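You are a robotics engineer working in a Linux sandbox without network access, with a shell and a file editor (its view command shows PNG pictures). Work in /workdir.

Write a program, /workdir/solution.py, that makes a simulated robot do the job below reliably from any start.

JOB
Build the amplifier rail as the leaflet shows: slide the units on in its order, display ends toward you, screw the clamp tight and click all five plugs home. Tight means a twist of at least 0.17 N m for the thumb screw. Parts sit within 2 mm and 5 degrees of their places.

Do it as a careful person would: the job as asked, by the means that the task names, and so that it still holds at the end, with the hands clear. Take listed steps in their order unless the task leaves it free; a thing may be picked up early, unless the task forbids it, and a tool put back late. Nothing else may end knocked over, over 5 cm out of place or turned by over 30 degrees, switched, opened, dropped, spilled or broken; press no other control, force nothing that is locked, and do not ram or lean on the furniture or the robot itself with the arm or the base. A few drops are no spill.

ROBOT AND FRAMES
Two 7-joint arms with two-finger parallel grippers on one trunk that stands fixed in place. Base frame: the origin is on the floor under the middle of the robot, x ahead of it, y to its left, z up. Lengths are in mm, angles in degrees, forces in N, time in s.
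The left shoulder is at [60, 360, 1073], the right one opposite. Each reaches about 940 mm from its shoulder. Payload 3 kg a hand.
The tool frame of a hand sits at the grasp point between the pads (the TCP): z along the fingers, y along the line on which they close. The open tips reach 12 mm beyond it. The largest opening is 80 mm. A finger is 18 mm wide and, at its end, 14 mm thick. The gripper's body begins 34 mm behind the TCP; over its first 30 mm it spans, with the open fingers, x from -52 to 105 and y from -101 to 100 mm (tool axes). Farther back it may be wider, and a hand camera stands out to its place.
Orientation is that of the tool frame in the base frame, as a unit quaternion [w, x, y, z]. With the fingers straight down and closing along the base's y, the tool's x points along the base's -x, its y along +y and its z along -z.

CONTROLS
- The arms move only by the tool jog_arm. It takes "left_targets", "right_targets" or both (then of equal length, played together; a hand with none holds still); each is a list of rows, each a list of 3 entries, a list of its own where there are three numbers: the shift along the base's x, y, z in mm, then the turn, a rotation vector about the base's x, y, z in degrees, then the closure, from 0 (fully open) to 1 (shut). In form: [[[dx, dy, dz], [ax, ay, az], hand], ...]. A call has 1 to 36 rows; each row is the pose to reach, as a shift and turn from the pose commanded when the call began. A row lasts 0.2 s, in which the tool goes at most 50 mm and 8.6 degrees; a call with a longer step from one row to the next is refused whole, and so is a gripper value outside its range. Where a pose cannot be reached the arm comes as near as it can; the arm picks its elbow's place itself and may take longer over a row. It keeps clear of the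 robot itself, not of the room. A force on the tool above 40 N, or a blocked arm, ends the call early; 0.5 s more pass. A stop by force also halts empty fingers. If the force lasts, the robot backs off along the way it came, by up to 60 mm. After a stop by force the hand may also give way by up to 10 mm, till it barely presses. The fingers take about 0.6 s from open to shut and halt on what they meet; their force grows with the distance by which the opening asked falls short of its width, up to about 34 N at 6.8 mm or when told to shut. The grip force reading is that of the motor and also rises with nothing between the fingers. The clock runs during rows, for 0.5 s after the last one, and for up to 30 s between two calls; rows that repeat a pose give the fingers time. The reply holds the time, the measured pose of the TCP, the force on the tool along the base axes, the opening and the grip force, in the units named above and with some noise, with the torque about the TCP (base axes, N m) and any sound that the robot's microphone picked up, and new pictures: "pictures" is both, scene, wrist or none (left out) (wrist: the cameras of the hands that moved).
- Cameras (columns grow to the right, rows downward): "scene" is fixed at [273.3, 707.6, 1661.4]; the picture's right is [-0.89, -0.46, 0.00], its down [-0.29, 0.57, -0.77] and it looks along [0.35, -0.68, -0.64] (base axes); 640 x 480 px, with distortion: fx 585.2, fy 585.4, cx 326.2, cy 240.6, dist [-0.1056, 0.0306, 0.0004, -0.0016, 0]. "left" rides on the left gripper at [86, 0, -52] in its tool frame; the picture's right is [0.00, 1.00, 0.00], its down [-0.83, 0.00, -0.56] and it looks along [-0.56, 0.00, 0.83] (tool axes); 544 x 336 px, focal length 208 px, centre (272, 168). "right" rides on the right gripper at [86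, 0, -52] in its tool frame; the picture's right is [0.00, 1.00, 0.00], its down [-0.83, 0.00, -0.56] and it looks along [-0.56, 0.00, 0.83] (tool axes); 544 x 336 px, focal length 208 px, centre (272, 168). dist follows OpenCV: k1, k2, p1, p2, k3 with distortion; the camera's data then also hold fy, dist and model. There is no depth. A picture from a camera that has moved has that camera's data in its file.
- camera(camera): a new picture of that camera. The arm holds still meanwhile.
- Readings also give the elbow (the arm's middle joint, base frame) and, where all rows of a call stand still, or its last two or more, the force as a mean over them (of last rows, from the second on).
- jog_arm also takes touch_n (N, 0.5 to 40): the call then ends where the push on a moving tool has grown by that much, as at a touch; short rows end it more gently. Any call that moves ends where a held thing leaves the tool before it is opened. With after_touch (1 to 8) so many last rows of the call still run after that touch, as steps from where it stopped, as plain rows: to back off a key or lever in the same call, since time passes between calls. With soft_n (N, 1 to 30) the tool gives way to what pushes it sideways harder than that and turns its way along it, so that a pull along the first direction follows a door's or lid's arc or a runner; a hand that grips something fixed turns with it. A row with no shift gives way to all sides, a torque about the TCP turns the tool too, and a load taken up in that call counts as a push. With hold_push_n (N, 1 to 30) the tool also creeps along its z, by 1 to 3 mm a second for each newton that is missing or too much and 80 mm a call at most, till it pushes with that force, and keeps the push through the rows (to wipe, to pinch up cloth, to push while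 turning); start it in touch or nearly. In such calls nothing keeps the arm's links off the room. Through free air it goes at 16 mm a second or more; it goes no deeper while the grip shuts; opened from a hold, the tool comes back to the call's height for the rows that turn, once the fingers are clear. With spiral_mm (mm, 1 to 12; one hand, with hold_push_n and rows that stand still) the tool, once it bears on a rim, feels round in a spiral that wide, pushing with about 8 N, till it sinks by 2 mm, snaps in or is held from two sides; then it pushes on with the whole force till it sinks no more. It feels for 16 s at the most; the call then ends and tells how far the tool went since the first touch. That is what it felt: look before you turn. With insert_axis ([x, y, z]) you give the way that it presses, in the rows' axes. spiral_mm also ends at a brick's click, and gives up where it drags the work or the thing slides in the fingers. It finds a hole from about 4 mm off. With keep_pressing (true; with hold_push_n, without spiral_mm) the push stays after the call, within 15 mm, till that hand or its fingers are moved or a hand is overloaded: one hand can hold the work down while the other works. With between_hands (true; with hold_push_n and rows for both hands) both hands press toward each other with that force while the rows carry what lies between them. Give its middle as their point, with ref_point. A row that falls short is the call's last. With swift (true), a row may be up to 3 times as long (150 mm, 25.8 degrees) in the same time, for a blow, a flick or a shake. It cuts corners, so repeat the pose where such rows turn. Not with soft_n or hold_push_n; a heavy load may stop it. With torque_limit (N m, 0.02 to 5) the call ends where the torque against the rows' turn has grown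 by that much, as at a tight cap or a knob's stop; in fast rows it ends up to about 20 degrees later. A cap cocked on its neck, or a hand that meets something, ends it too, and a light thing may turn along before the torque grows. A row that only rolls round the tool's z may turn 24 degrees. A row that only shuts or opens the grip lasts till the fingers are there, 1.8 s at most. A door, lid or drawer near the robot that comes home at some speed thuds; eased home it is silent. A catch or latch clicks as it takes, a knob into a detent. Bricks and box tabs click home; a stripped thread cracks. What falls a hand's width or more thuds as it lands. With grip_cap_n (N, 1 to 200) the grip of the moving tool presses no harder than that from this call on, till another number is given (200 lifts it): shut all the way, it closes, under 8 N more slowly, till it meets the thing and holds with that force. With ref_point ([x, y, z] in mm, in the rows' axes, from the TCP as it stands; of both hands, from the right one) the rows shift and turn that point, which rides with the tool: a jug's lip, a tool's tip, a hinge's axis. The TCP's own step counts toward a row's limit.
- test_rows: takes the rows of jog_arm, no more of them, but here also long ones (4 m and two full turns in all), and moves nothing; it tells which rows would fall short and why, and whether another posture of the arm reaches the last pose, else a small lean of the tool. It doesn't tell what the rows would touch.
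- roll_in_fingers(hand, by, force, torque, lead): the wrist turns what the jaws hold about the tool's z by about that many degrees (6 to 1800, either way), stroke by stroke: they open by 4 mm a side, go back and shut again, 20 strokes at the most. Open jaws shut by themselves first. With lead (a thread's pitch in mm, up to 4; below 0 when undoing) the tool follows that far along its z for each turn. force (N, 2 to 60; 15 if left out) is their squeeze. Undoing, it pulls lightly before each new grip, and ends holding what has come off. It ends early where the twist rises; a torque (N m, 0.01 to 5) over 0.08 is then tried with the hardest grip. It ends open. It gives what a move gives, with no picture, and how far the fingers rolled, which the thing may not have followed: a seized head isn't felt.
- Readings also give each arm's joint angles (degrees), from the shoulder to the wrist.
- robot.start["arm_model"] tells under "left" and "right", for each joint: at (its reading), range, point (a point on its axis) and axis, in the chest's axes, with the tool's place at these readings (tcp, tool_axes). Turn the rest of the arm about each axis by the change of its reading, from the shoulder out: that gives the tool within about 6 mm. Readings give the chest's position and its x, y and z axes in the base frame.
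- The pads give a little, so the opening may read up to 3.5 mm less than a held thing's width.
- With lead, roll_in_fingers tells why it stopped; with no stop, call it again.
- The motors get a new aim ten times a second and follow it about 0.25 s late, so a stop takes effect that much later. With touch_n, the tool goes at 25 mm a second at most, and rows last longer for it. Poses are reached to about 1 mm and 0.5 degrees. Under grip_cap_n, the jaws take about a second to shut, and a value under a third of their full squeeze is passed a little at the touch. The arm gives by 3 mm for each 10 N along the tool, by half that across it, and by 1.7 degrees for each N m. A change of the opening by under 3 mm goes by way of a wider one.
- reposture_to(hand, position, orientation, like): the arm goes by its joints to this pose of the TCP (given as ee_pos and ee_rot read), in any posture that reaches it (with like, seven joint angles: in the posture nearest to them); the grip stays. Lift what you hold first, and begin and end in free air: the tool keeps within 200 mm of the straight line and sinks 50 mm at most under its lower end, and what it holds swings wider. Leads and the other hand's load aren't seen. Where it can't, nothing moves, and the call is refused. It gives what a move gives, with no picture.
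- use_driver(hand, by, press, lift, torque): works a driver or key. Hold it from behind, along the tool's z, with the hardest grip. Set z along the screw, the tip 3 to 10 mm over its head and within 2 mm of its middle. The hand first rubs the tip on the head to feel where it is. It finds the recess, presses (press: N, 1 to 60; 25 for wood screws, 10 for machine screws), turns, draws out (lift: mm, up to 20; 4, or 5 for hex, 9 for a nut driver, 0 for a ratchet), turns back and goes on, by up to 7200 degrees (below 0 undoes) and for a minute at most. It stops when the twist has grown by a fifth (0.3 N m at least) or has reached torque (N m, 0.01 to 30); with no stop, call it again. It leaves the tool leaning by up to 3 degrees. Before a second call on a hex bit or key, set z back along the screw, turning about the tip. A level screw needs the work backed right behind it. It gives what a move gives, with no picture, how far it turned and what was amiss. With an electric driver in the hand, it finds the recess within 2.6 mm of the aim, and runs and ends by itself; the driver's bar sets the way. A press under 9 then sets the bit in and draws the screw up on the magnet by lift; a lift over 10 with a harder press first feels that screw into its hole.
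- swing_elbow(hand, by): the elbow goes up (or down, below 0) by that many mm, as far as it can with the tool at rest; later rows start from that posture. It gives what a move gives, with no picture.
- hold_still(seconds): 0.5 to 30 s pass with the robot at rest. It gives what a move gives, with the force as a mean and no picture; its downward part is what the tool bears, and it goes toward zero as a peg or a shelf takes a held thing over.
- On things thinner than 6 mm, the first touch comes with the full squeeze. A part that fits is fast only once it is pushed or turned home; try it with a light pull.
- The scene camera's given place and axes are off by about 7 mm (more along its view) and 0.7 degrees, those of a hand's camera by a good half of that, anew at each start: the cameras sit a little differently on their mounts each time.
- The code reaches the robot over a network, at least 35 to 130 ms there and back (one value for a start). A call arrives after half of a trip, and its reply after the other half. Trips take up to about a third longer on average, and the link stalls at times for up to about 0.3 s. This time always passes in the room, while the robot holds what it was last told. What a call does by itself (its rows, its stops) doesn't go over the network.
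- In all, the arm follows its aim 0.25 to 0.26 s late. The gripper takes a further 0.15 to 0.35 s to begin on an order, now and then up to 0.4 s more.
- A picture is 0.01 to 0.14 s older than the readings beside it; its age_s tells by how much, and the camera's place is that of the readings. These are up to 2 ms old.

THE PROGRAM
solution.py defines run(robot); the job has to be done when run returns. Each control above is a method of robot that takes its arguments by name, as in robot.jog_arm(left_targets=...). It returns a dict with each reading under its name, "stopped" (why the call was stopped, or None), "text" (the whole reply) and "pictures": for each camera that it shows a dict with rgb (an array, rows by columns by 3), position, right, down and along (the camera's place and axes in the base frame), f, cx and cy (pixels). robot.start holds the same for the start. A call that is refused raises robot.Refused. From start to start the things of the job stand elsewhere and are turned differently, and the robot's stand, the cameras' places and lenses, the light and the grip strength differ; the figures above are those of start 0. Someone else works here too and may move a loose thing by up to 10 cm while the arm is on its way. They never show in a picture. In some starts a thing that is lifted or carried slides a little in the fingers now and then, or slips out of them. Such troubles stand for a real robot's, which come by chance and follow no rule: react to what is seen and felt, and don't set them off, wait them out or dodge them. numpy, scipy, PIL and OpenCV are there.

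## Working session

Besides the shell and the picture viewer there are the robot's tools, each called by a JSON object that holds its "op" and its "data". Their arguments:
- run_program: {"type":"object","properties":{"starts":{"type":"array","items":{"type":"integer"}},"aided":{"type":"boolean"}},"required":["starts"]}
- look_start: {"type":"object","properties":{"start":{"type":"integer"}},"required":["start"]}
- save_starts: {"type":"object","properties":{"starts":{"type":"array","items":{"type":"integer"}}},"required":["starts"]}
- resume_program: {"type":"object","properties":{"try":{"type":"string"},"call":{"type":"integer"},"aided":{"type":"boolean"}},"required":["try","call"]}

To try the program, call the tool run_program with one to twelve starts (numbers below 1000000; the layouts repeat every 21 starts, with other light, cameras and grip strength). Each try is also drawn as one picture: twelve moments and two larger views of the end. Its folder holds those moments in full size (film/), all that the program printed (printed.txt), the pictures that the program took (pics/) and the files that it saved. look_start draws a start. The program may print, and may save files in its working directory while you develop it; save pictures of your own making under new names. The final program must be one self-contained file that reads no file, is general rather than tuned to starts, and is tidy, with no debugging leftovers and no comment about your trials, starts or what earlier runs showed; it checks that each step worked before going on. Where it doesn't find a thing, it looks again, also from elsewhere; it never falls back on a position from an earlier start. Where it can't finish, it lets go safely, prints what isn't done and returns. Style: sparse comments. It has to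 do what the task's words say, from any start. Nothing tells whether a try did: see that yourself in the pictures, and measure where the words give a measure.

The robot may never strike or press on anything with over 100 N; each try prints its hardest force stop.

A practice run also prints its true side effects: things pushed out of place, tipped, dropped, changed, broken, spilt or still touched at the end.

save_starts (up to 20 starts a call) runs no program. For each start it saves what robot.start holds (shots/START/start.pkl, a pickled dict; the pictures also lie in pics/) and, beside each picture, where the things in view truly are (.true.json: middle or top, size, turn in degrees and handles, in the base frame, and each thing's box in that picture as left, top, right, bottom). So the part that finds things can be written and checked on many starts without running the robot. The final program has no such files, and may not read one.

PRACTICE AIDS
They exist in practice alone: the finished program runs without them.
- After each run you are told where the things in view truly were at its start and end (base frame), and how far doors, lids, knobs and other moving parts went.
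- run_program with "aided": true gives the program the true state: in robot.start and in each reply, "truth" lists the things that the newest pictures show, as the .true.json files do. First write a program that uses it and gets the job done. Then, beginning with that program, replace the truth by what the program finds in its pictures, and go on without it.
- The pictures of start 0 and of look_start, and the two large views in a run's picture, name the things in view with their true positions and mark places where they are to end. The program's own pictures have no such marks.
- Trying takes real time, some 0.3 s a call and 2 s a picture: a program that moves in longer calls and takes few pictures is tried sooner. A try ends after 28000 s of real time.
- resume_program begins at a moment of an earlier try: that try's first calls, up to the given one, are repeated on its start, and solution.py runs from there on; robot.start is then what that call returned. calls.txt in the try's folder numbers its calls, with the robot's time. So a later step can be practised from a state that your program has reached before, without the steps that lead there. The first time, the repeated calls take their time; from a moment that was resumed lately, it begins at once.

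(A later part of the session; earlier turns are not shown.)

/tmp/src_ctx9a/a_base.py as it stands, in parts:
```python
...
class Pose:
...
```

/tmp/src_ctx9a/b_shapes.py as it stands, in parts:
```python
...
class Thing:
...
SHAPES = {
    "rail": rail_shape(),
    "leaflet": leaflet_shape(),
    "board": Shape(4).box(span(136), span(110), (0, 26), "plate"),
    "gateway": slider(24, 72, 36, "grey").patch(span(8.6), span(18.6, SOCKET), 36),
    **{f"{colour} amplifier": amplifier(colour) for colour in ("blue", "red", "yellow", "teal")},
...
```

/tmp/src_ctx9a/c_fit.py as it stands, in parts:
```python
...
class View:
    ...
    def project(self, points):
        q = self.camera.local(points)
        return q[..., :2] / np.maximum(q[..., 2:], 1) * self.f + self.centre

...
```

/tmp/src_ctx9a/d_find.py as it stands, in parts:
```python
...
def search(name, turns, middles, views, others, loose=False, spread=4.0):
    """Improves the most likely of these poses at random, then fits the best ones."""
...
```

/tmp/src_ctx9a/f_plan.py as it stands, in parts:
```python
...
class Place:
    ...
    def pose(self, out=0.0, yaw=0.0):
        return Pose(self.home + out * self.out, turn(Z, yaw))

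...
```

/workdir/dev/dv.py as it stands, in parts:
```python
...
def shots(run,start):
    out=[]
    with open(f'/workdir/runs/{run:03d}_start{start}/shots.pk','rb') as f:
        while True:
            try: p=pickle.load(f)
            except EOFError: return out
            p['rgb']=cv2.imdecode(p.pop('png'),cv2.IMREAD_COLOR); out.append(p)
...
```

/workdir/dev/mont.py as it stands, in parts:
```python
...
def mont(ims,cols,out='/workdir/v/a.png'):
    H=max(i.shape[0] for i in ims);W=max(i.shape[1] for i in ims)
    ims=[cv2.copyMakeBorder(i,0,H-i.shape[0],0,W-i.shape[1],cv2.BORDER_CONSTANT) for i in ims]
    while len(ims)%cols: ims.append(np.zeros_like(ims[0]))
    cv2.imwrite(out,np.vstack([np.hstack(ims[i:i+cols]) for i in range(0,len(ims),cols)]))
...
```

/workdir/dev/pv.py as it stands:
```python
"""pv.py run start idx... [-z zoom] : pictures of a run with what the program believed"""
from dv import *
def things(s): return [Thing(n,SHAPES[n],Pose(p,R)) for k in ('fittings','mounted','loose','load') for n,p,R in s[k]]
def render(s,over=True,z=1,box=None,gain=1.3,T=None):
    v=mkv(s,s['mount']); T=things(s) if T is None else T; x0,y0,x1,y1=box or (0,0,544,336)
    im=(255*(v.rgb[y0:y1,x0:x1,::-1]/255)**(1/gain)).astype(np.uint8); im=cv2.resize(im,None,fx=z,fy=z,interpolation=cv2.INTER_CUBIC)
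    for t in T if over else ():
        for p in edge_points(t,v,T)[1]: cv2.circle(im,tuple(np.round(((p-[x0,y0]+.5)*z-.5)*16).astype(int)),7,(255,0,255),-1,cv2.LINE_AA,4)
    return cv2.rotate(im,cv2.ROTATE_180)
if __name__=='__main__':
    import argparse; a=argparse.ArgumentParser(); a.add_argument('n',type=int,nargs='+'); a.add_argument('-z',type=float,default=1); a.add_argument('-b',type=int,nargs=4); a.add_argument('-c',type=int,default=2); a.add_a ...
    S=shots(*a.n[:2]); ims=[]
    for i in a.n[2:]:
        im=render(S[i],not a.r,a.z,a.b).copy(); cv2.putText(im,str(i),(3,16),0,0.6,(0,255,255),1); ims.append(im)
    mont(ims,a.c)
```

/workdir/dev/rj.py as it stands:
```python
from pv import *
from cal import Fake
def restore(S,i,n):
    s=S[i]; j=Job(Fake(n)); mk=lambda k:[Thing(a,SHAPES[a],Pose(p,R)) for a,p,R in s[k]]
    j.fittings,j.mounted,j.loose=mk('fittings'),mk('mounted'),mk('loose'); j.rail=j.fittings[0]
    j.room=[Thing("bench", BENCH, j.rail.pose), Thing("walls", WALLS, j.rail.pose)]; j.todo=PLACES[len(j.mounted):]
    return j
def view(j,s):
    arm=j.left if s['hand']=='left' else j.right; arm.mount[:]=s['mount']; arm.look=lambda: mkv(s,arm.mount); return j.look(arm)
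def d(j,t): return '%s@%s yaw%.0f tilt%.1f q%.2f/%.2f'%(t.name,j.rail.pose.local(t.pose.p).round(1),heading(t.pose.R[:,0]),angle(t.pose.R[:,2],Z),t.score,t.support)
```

View /workdir/v/a.png

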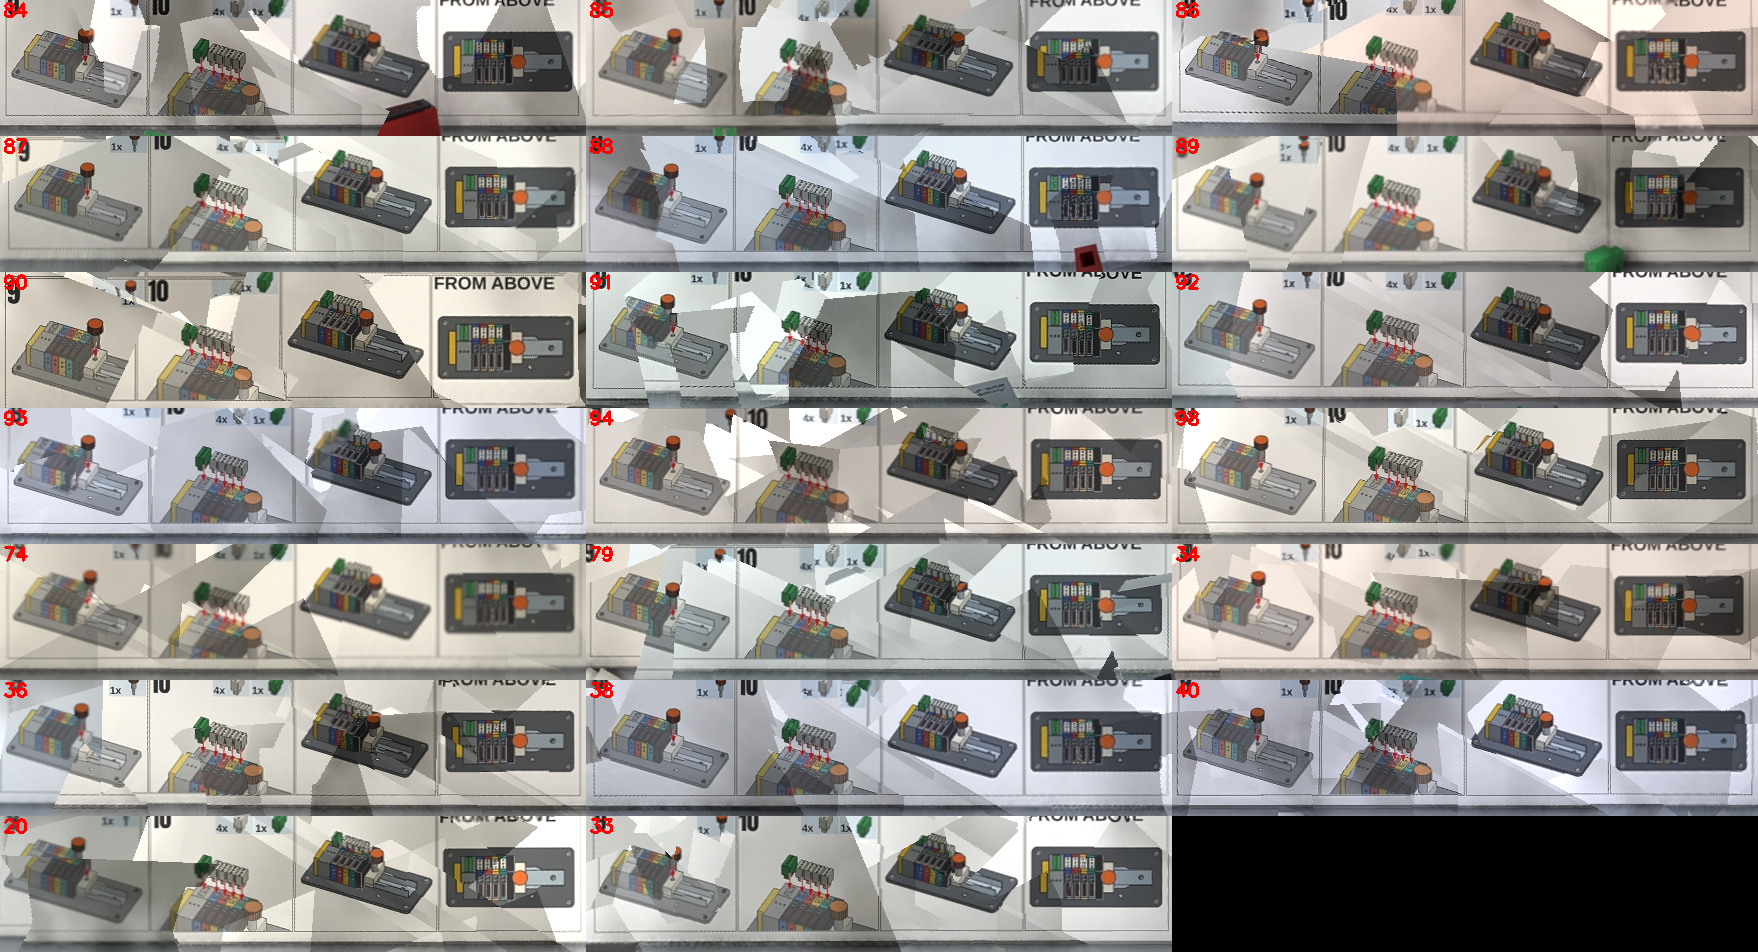

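```bash
cd /workdir/dev; export OMP_NUM_THREADS=1 OPENBLAS_NUM_THREADS=1; cat > t41.py <<'E'
from rj import *
ims=[]
for run,st in [(31,s) for s in (84,85,86,88,90,92,93,94)]:
    S=shots(run,st); s=S[-1]; v=mkv(s,s['mount']); f=[Thing(a,SHAPES[a],Pose(p,R)) for a,p,R in s['fittings']]
    c=v.project(f[0].pose([50,15,55])).astype(int); x0=int(np.clip(c[0]-75,0,394)); y0=int(np.clip(c[1]-60,0,216))
    im=render(s,False,3,(x0,y0,x0+150,y0+120),1.1).copy(); cv2.putText(im,str(st),(3,16),0,0.6,(0,0,255),2); ims.append(im)
mont(ims,4)
E
python t41.py
```

```text
(no output)
```

View /workdir/v/a.png

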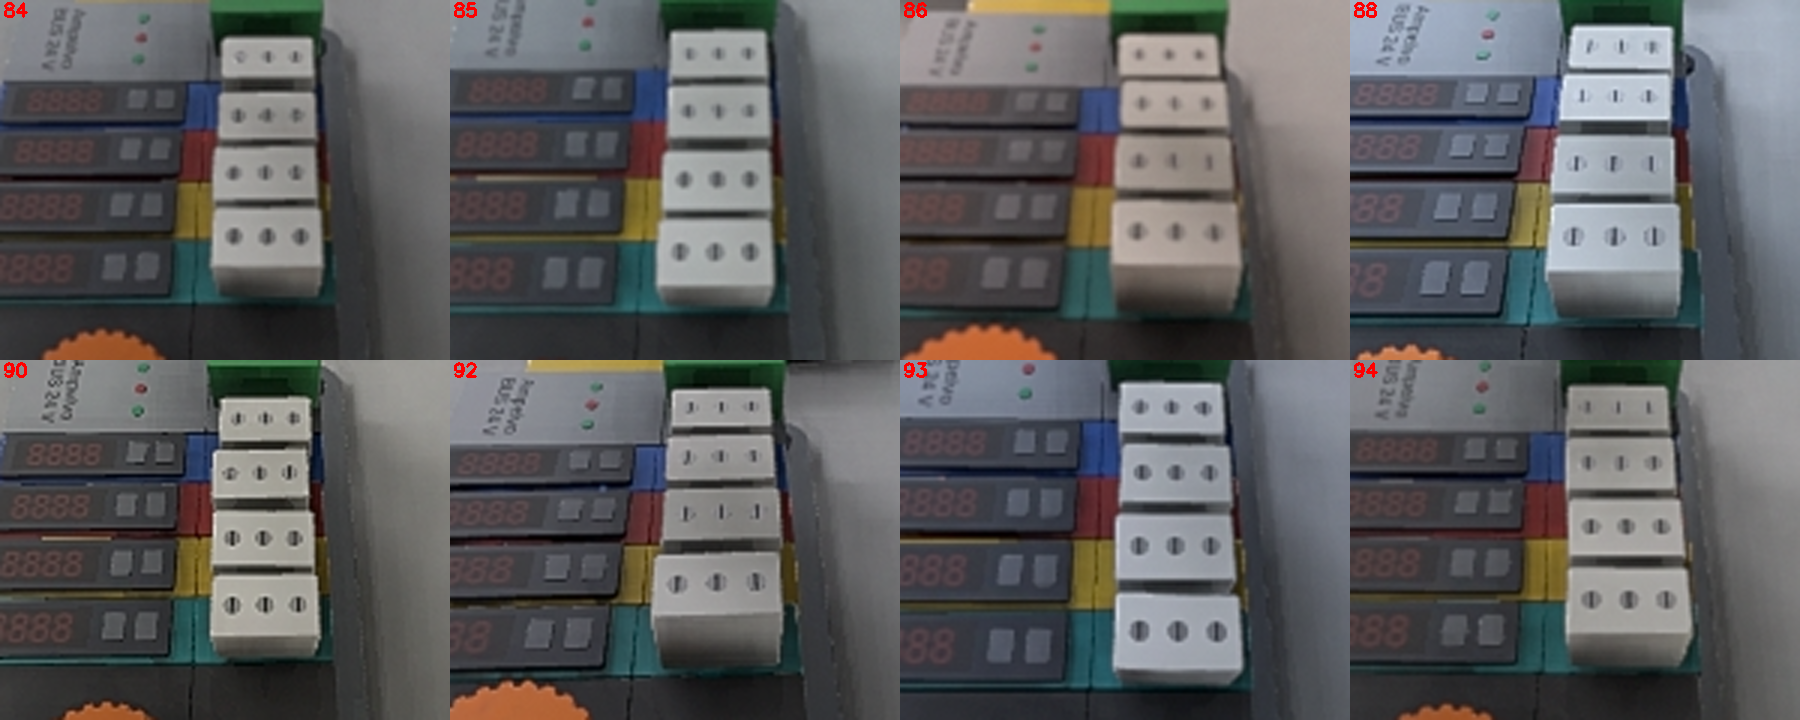

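```bash
cd /workdir; for d in runs/030_start* runs/031_start*; do echo "$d snaps $(grep -c 'heard:.*snap' $d/log.txt) resists $(grep -c ' resists' $d/log.txt) feel $(grep -c ' feel_in' $d/log.txt) torque $(grep -c 'rose to' $d/log.txt) thuds $(grep -c 'thud' $d/log.txt) other: $(grep -o 'heard: [^|]*' $d/log.txt | grep -v snap | sort | uniq -c | tr '\n' ' ' | cut -c1-120) ELBOW $(grep -c ELBOW $d/log.txt)"; done
```

```text
runs/030_start20 snaps 5 resists 0 feel 0 torque 1 thuds 0 other:  ELBOW 0
runs/030_start33 snaps 5 resists 0 feel 1 torque 1 thuds 0 other:  ELBOW 0
runs/030_start34 snaps 5 resists 0 feel 0 torque 1 thuds 0 other:  ELBOW 0
runs/030_start36 snaps 5 resists 0 feel 0 torque 1 thuds 0 other:  ELBOW 0
runs/030_start38 snaps 5 resists 0 feel 3 torque 1 thuds 0 other:  ELBOW 1
runs/030_start40 snaps 5 resists 0 feel 2 torque 1 thuds 0 other:  ELBOW 2
runs/030_start74 snaps 5 resists 0 feel 4 torque 4 thuds 0 other:  ELBOW 0
runs/030_start79 snaps 5 resists 0 feel 1 torque 1 thuds 0 other:  ELBOW 0
runs/031_start84 snaps 5 resists 0 feel 0 torque 1 thuds 0 other:  ELBOW 0
runs/031_start85 snaps 5 resists 0 feel 0 torque 1 thuds 0 other:  ELBOW 0
runs/031_start86 snaps 5 resists 0 feel 1 torque 1 thuds 0 other:  ELBOW 0
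runs/031_start87 snaps 5 resists 0 feel 1 torque 1 thuds 1 other:       1 heard: thud stopped (right hand): the held thing left the tool; the commanded pose is now the measured one  ELBOW 0
runs/031_start88 snaps 5 resists 0 feel 1 torque 1 thuds 1 other:       1 heard: thud stopped in row 17 (right hand): the held thing left the tool; the commanded pose is now the measured ELBOW 0
runs/031_start89 snaps 5 resists 0 feel 1 torque 1 thuds 0 other:  ELBOW 2
runs/031_start90 snaps 5 resists 0 feel 1 torque 1 thuds 0 other:  ELBOW 1
runs/031_start91 snaps 5 resists 0 feel 1 torque 1 thuds 0 other:  ELBOW 0
runs/031_start92 snaps 5 resists 0 feel 2 torque 1 thuds 0 other:  ELBOW 0
runs/031_start93 snaps 5 resists 0 feel 2 torque 1 thuds 0 other:  ELBOW 0
runs/031_start94 snaps 5 resists 0 feel 0 torque 1 thuds 0 other:  ELBOW 2
runs/031_start98 snaps 5 resists 0 feel 1 torque 1 thuds 0 other:  ELBOW 0
```

```bash
cd /workdir; awk 'length>120 {print FILENAME":"FNR": "length}' src/*.py | wc -l; awk 'length>120 {print FILENAME":"FNR": "$0}' src/*.py; python - <<'E'
import ast,re,collections
src=''.join(open(f).read() for f in sorted(__import__('glob').glob('src/[a-z]_*.py')))
t=ast.parse(src); names=collections.Counter(re.findall(r'[A-Za-z_]\w*',src))
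print([n for n,c in names.items() if c==1 and re.search(r'(def |class |^|self\.)'+n+r'\b *[=(:]',src,re.M)])
E
```

```text
27
src/d_find.py:40:     odds = np.array([np.exp(-0.5 * (((seen - np.float32(mean)) / np.float32(spread)) ** 2).sum(2)) / np.prod(spread) ** 0.5
src/d_find.py:95:             (x, y, z), (dx, dy, dz) = ((R.transpose(1, 0, 2).reshape(-1, 3) @ a).reshape(3, len(R), -1) for a in (points, tangents))
src/d_find.py:98:             u, v = (np.clip(a * view.f + c + 0.5, 0, top - 1).astype(np.int32) for a, c, top in zip((x, y), view.centre.tolist(), view.size.tolist()))
src/d_find.py:100:             shown = self.shown[(np.einsum("ni,nij->nj", -p, R) @ self.WAYS.T).argmax(1), ::every] & view.free.take(pixel)
src/d_find.py:171:     scores = np.concatenate([score(turns[i:i + 800], middles[i:i + 800], views, 3, 2) for i in range(0, len(turns), 800)])
src/d_find.py:216:     return max([thing] + twins, key=lambda twin: merit(twin, others) + 0.15 * seam(twin, views) + lead * (twin is thing))
src/d_find.py:266:     peaks = sorted(np.argwhere((smooth == ndimage.maximum_filter(smooth, 7)) & (smooth > 0.01)), key=lambda ij: -smooth[tuple(ij)])
src/d_find.py:337:         best = max(shifted(best, 100.5 * np.arange(-2, 3), [0], [0]), key=lambda thing: thing.support + whiteness(thing))
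src/d_find.py:338:         for shifts in (([0], range(-12, 13, 4), (-2, 0, 2)), (range(-20, 21, 5), [0], [0]), ([0], (-8, 0, 8), (-1, 0, 1))):
src/e_arm.py:86:             joints = joints + J.T @ np.linalg.solve(J @ J.T + 0.003 * np.eye(6), np.r_[pose.p - tool.p, rotvec(pose.R @ tool.R.T)])
src/f_plan.py:26:     stages = [(3, margin), (0, min(margin, 0.5))] + [(12, min(margin, 0.5)), (25, min(margin, 0.5))] * int(abs(tool.R[2, 1]) > 0.05)
src/f_plan.py:50:                 and not in_the_way([(finger, 0) for finger in fingers(tool, self.width - 1)], things, min(margin, 0.5), 0))
src/g_bench.py:7:     "right": [(120, 10, 240), (340, -40, 230), (300, -140, 70), (420, -70, 100), (440, 70, 90), (300, 50, 30), (60, -120, 60)],
src/g_bench.py:99:             falls = itertools.takewhile(lambda mm: not in_the_way(arm.bulk(pose.moved(-mm * Z)), things, 26), range(7, 99, 7))
src/g_bench.py:163:         pose = Pose(pose.p + self.chance.uniform(-jitter, jitter, 3), turn(Z, self.chance.uniform(-jitter, jitter)) @ pose.R)
src/g_bench.py:190:             return back + sum(max(0, 80 - abs(yaw - used)) * 3 for used in yaws) + 0.2 * abs(yaw - arm.stance(arm.aim)[1])
src/g_bench.py:203:         poses = [Pose([x, y, TABLE + 165], pointing(yaw)) for x, y, yaw in ((600, -220, 0), (690, -70, -70), (690, -180, 80))]
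src/g_bench.py:208:                 self.rail, self.fittings, self.right.home = rail, [rail], rail.pose * Pose([350, -90, 190], pointing(90))
src/g_bench.py:244:                 seen = max(seen, search_at("board", board.middle, near, self.fittings[:-1]) or seen, key=lambda s: s.quality)
src/h_handle.py:34:                 ends = {yaw: [self.seat(place, out, yaw) for out in (place.released, place.length)] for yaw in place.yaws}
src/h_handle.py:38:                     ways.append((grip, min(yaws, key=lambda yaw: abs(arm.stance(self.seat(place, 0, yaw) * grip.pose)[2]))))
src/h_handle.py:117:         spots = {pedestal: self.spots(part, pedestal) for pedestal in ((0,) if part.name == "screw" else (0, BOARD_TOP))}
src/h_handle.py:176:         if part.slack is FLAT and part.doubts < 2 and not grip.rough and best_twin(seen, [view], others, 0.06) is not seen:
src/h_handle.py:264:             return room < 3 or small and room < 110 and not any(self.mounting(part, self.around(part) + built, MARGINS[0]))
src/i_job.py:29:         scores = looks(shape).score(np.array([p.R for p in poses]), np.array([p(shape.middle) for p in poses]), views, 1)
src/i_job.py:224:                 if (rivals or part.name in self.missing()) and inside.quality > max([0.75] + [other.quality - 0.15 for other in rivals]):
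src/i_job.py:250:             step = self.slide_on if place.name in SLIDERS else self.screw_tight if place.name == "screw" else self.plug_in
['__mul__', '__call__', '__str__']
```

```bash
cd /workdir; cat dev/sim.py | cut -c1-220; cat dev/short.py
```

```text
"""whole job on the kinematic stand-in, with perception replaced by the truth: sim.py layout[:seed] ..."""
from kin import *
import time
NOM={0:(725,-37),1:(725,-37),2:(775,-37),3:(725,-87),4:(775,-37),5:(725,-87),6:(725,-37),7:(725,-37),8:(775,-37),9:(725,-137),10:(725,-87),11:(775,-137),12:(725,-87),13:(725,-137),14:(775,-37),15:(725,-87),16:(775,-87),1
LEAF={0:(75,122,0),1:(38,130,-1),2:(12,132,-7),3:(74,115,1),4:(131,81,-5),5:(21,133,-1),6:(112,132,3),7:(128,123,-2),8:(88,127,3),9:(126,126,3),10:(96,137,-2),11:(178,138,0),12:(70,144,-2),14:(133,124,1),16:(79,89,-3),18
NAMES={'amplifier plug':'white plug','end clamp':'clamp','end unit':'end unit','gateway unit':'gateway','terminal plug':'green plug','thumb screw':'screw','plug board':'board'}
def lying(name,xy,R,z=TABLE): 
    sh=SHAPES[name]; return Thing(name,sh,Pose(np.r_[xy,z+drop(sh,R)]-R@sh.middle,R))
def world(n,rng):
    rail=Thing('rail',RAIL,Pose([*NOM[n],740],turn(Z,-90))); amps=list(rng.permutation([k for k in SHAPES if 'amplifier' in k])); out=[]; board=lying('board',(715,104),turn(Z,-100))
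    for t in truthlib.truth(n):
        if t['name'] not in NAMES and t['name']!='rail amplifier': continue
        name=str(amps.pop()) if t['name']=='rail amplifier' else NAMES[t['name']]
        R=turn(Z,t['yaw'])
        if name=='screw': R=turn(Z,t['yaw']-90)@rests(name)[0]
        elif t['tilt']>45: R=turn(Z,227 if n==16 else rng.uniform(0,360))@(turn(Y,90) if t['centre'][2]%746%740<8 else turn(X,90))
        th=lying(name,t['centre'][:2],R)
        if name=='board': board=th; continue
        if name!='screw' and t['tilt']<45: th.pose.p[2]=t['foot_top_z'][0]
        elif name!='screw': th.pose.p[2]+=t['centre'][2]-th.middle[2]
        out.append(th)
    R=rail.pose.R@turn(Z,rng.uniform(-7,7))@rests('leaflet')[0]
    leaf=lying('leaflet',rail.pose([rng.uniform(20,135),rng.uniform(205,220),0])[:2],R)
    if n in LEAF: leaf.pose=rail.pose*Pose([*LEAF[n][:2],0],turn(Z,LEAF[n][2])@rests('leaflet')[0])
    return rail,leaf,board,out
class Sim(Job):
    def __init__(s,n,seed):
        s.rng=np.random.default_rng(seed*100+n); s.seed=seed; super().__init__(Kin(n)); s.w=world(n,s.rng); s.out=[]; s.longest=0; s.t=time.time(); s.worst=99
        s.robot.watch=s.watch
        for a in (s.left,s.right): a.holding=(lambda a: lambda: bool(a.load))(a)
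    def watch(s,k,q,p):
        s.longest=max(s.longest,time.time()-s.t)
        if s.room and s.robot.calls%2:
            a=getattr(s,k); m=min(t.shape.depth(t.pose.local([b.pose.p]))[0]-r for b,r in a.links(q) for t in s.room[1:]+[s.w[1]]); s.worst=min(s.worst,m)
        s.t=time.time()
    def d(s,t): return '%s%s/%.0f'%(t.name[:3],s.rail.pose.local(t.middle).round().astype(int).tolist(),askew(t.name,t.pose.R))
    def look(s,arm): return None
    def align(s,v): pass
    def locate(s,p): pass
    def check_hold(s,arm): pass
    def survey(s,j):
        s.travel(s.left,s.left.home)
        for x,y,yaw in ((600,-220,0),(690,-70,-70),(690,-180,80)): s.look_from(s.right,Pose([x,y,TABLE+165],pointing(yaw)))
        rail,leaf,board,parts=s.w; s.rail,s.fittings,s.right.home=rail,[rail],rail.pose*Pose([350,-90,190],pointing(90)); s.room=[Thing("bench",BENCH,rail.pose),Thing("walls",WALLS,rail.pose)]
        n=len(s.tour(s.right)),len(s.tour(s.left)); s.fittings+=[leaf,board]; s.loose=parts
        if n!=(7,6): s.out.append('TOUR %s'%(n,))
        for p in parts:
            if clearance(p,s.beside(p))<-3: s.out.append('(overlap %s)'%s.d(p))
        if s.seed>=10:
            for p in s.rng.choice(parts,3,replace=False):
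                for _ in range(100):
                    t=lying(p.name,p.middle[:2]+s.rng.uniform(-70,70,2),turn(Z,s.rng.uniform(0,360))@(rests(p.name)[s.rng.integers(len(rests(p.name)))]))
                    l=rail.pose.local(t.middle)
                    if min(gap(t,o) for o in s.beside(p))>1 and -300<l[0]<560 and -190<l[1]<150: p.pose=t.pose; break
    def hover(s,arm,part,grip,margin):
        tool=part.pose*grip.pose; s.travel(arm,raised(tool,HOVER),onward=[tool],opening=grip.opening(margin))
    def pick(s,arm,part,grip,margin):
        s.out.append('%s %s m%s lean%.0f'%(arm.side[0],s.d(part),margin,angle((part.pose*grip.pose).R[:,2],-Z))+' ROUGH'*grip.rough)
        s.hover(arm,part,grip,margin); s.grasp(arm,part,grip); arm.opening=s.robot.w[arm.side]=grip.width; arm.closure=1-grip.width/80; arm.go(arm.aim.moved(15*Z))
    def put_down(s,arm,pose):
        super().put_down(arm,pose); s.loose[-1].pose=pose; s.out[-1]='SHIFT '+s.out[-1]+'->'+s.d(s.loose[-1])
    def confirm(s,place,out=0): return 0.
    def set_on(s,place,yaw): s.right.settle(s.seat(place,place.length,yaw)*s.right.hold.pose)
    def slide(s,place): s.right.go(s.right.aim.moved(-place.length*s.rail.pose.R[:,0]))
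    def plug_in(s,place):
        yaw,_=s.take(place); s.right.go(s.seat(place,0,yaw)*s.right.hold.pose); s.let_go(s.right)
    def stand_screw(s,place):
        yaw,_=s.take(place); s.right.go(s.seat(place,6,yaw)*s.right.hold.pose); s.let_go(s.right)
    def insist(s,step,tries):
        for attempt in range(3):
            try: return step(0)
            except Trouble as e:
                s.out.append('!!%s'%e)
                for a in (s.left,s.right):
                    if a.load: s.put_away(a)
                if 'gripped' in str(e): break
        s.out.append('FAIL'); s.loose=[p for p in s.loose if [p]!=s.candidates(s.todo[0])[:1]]
if __name__=='__main__':
  for a in sys.argv[1:]:
    n,seed=(list(map(int,a.split(':')))+[0])[:2]; j=Sim(n,seed); t0=time.time(); j.build(); j.leave()
    print(a,'%.0fs longest %.0fs sim %.0fs tucks %d links %.0f |'%(time.time()-t0,j.longest,j.robot.clock,j.robot.tucks,j.worst),' | '.join(o for o in j.out if not (o.startswith('r ') and ' m3 ' in o)),flush=True)
import sys
for l in sys.stdin:
    p=l.strip().split(' | '); print(p[0],len(p)-1,'shifts',' | '.join(x for x in p[1:] if ' m3 ' not in x))
```

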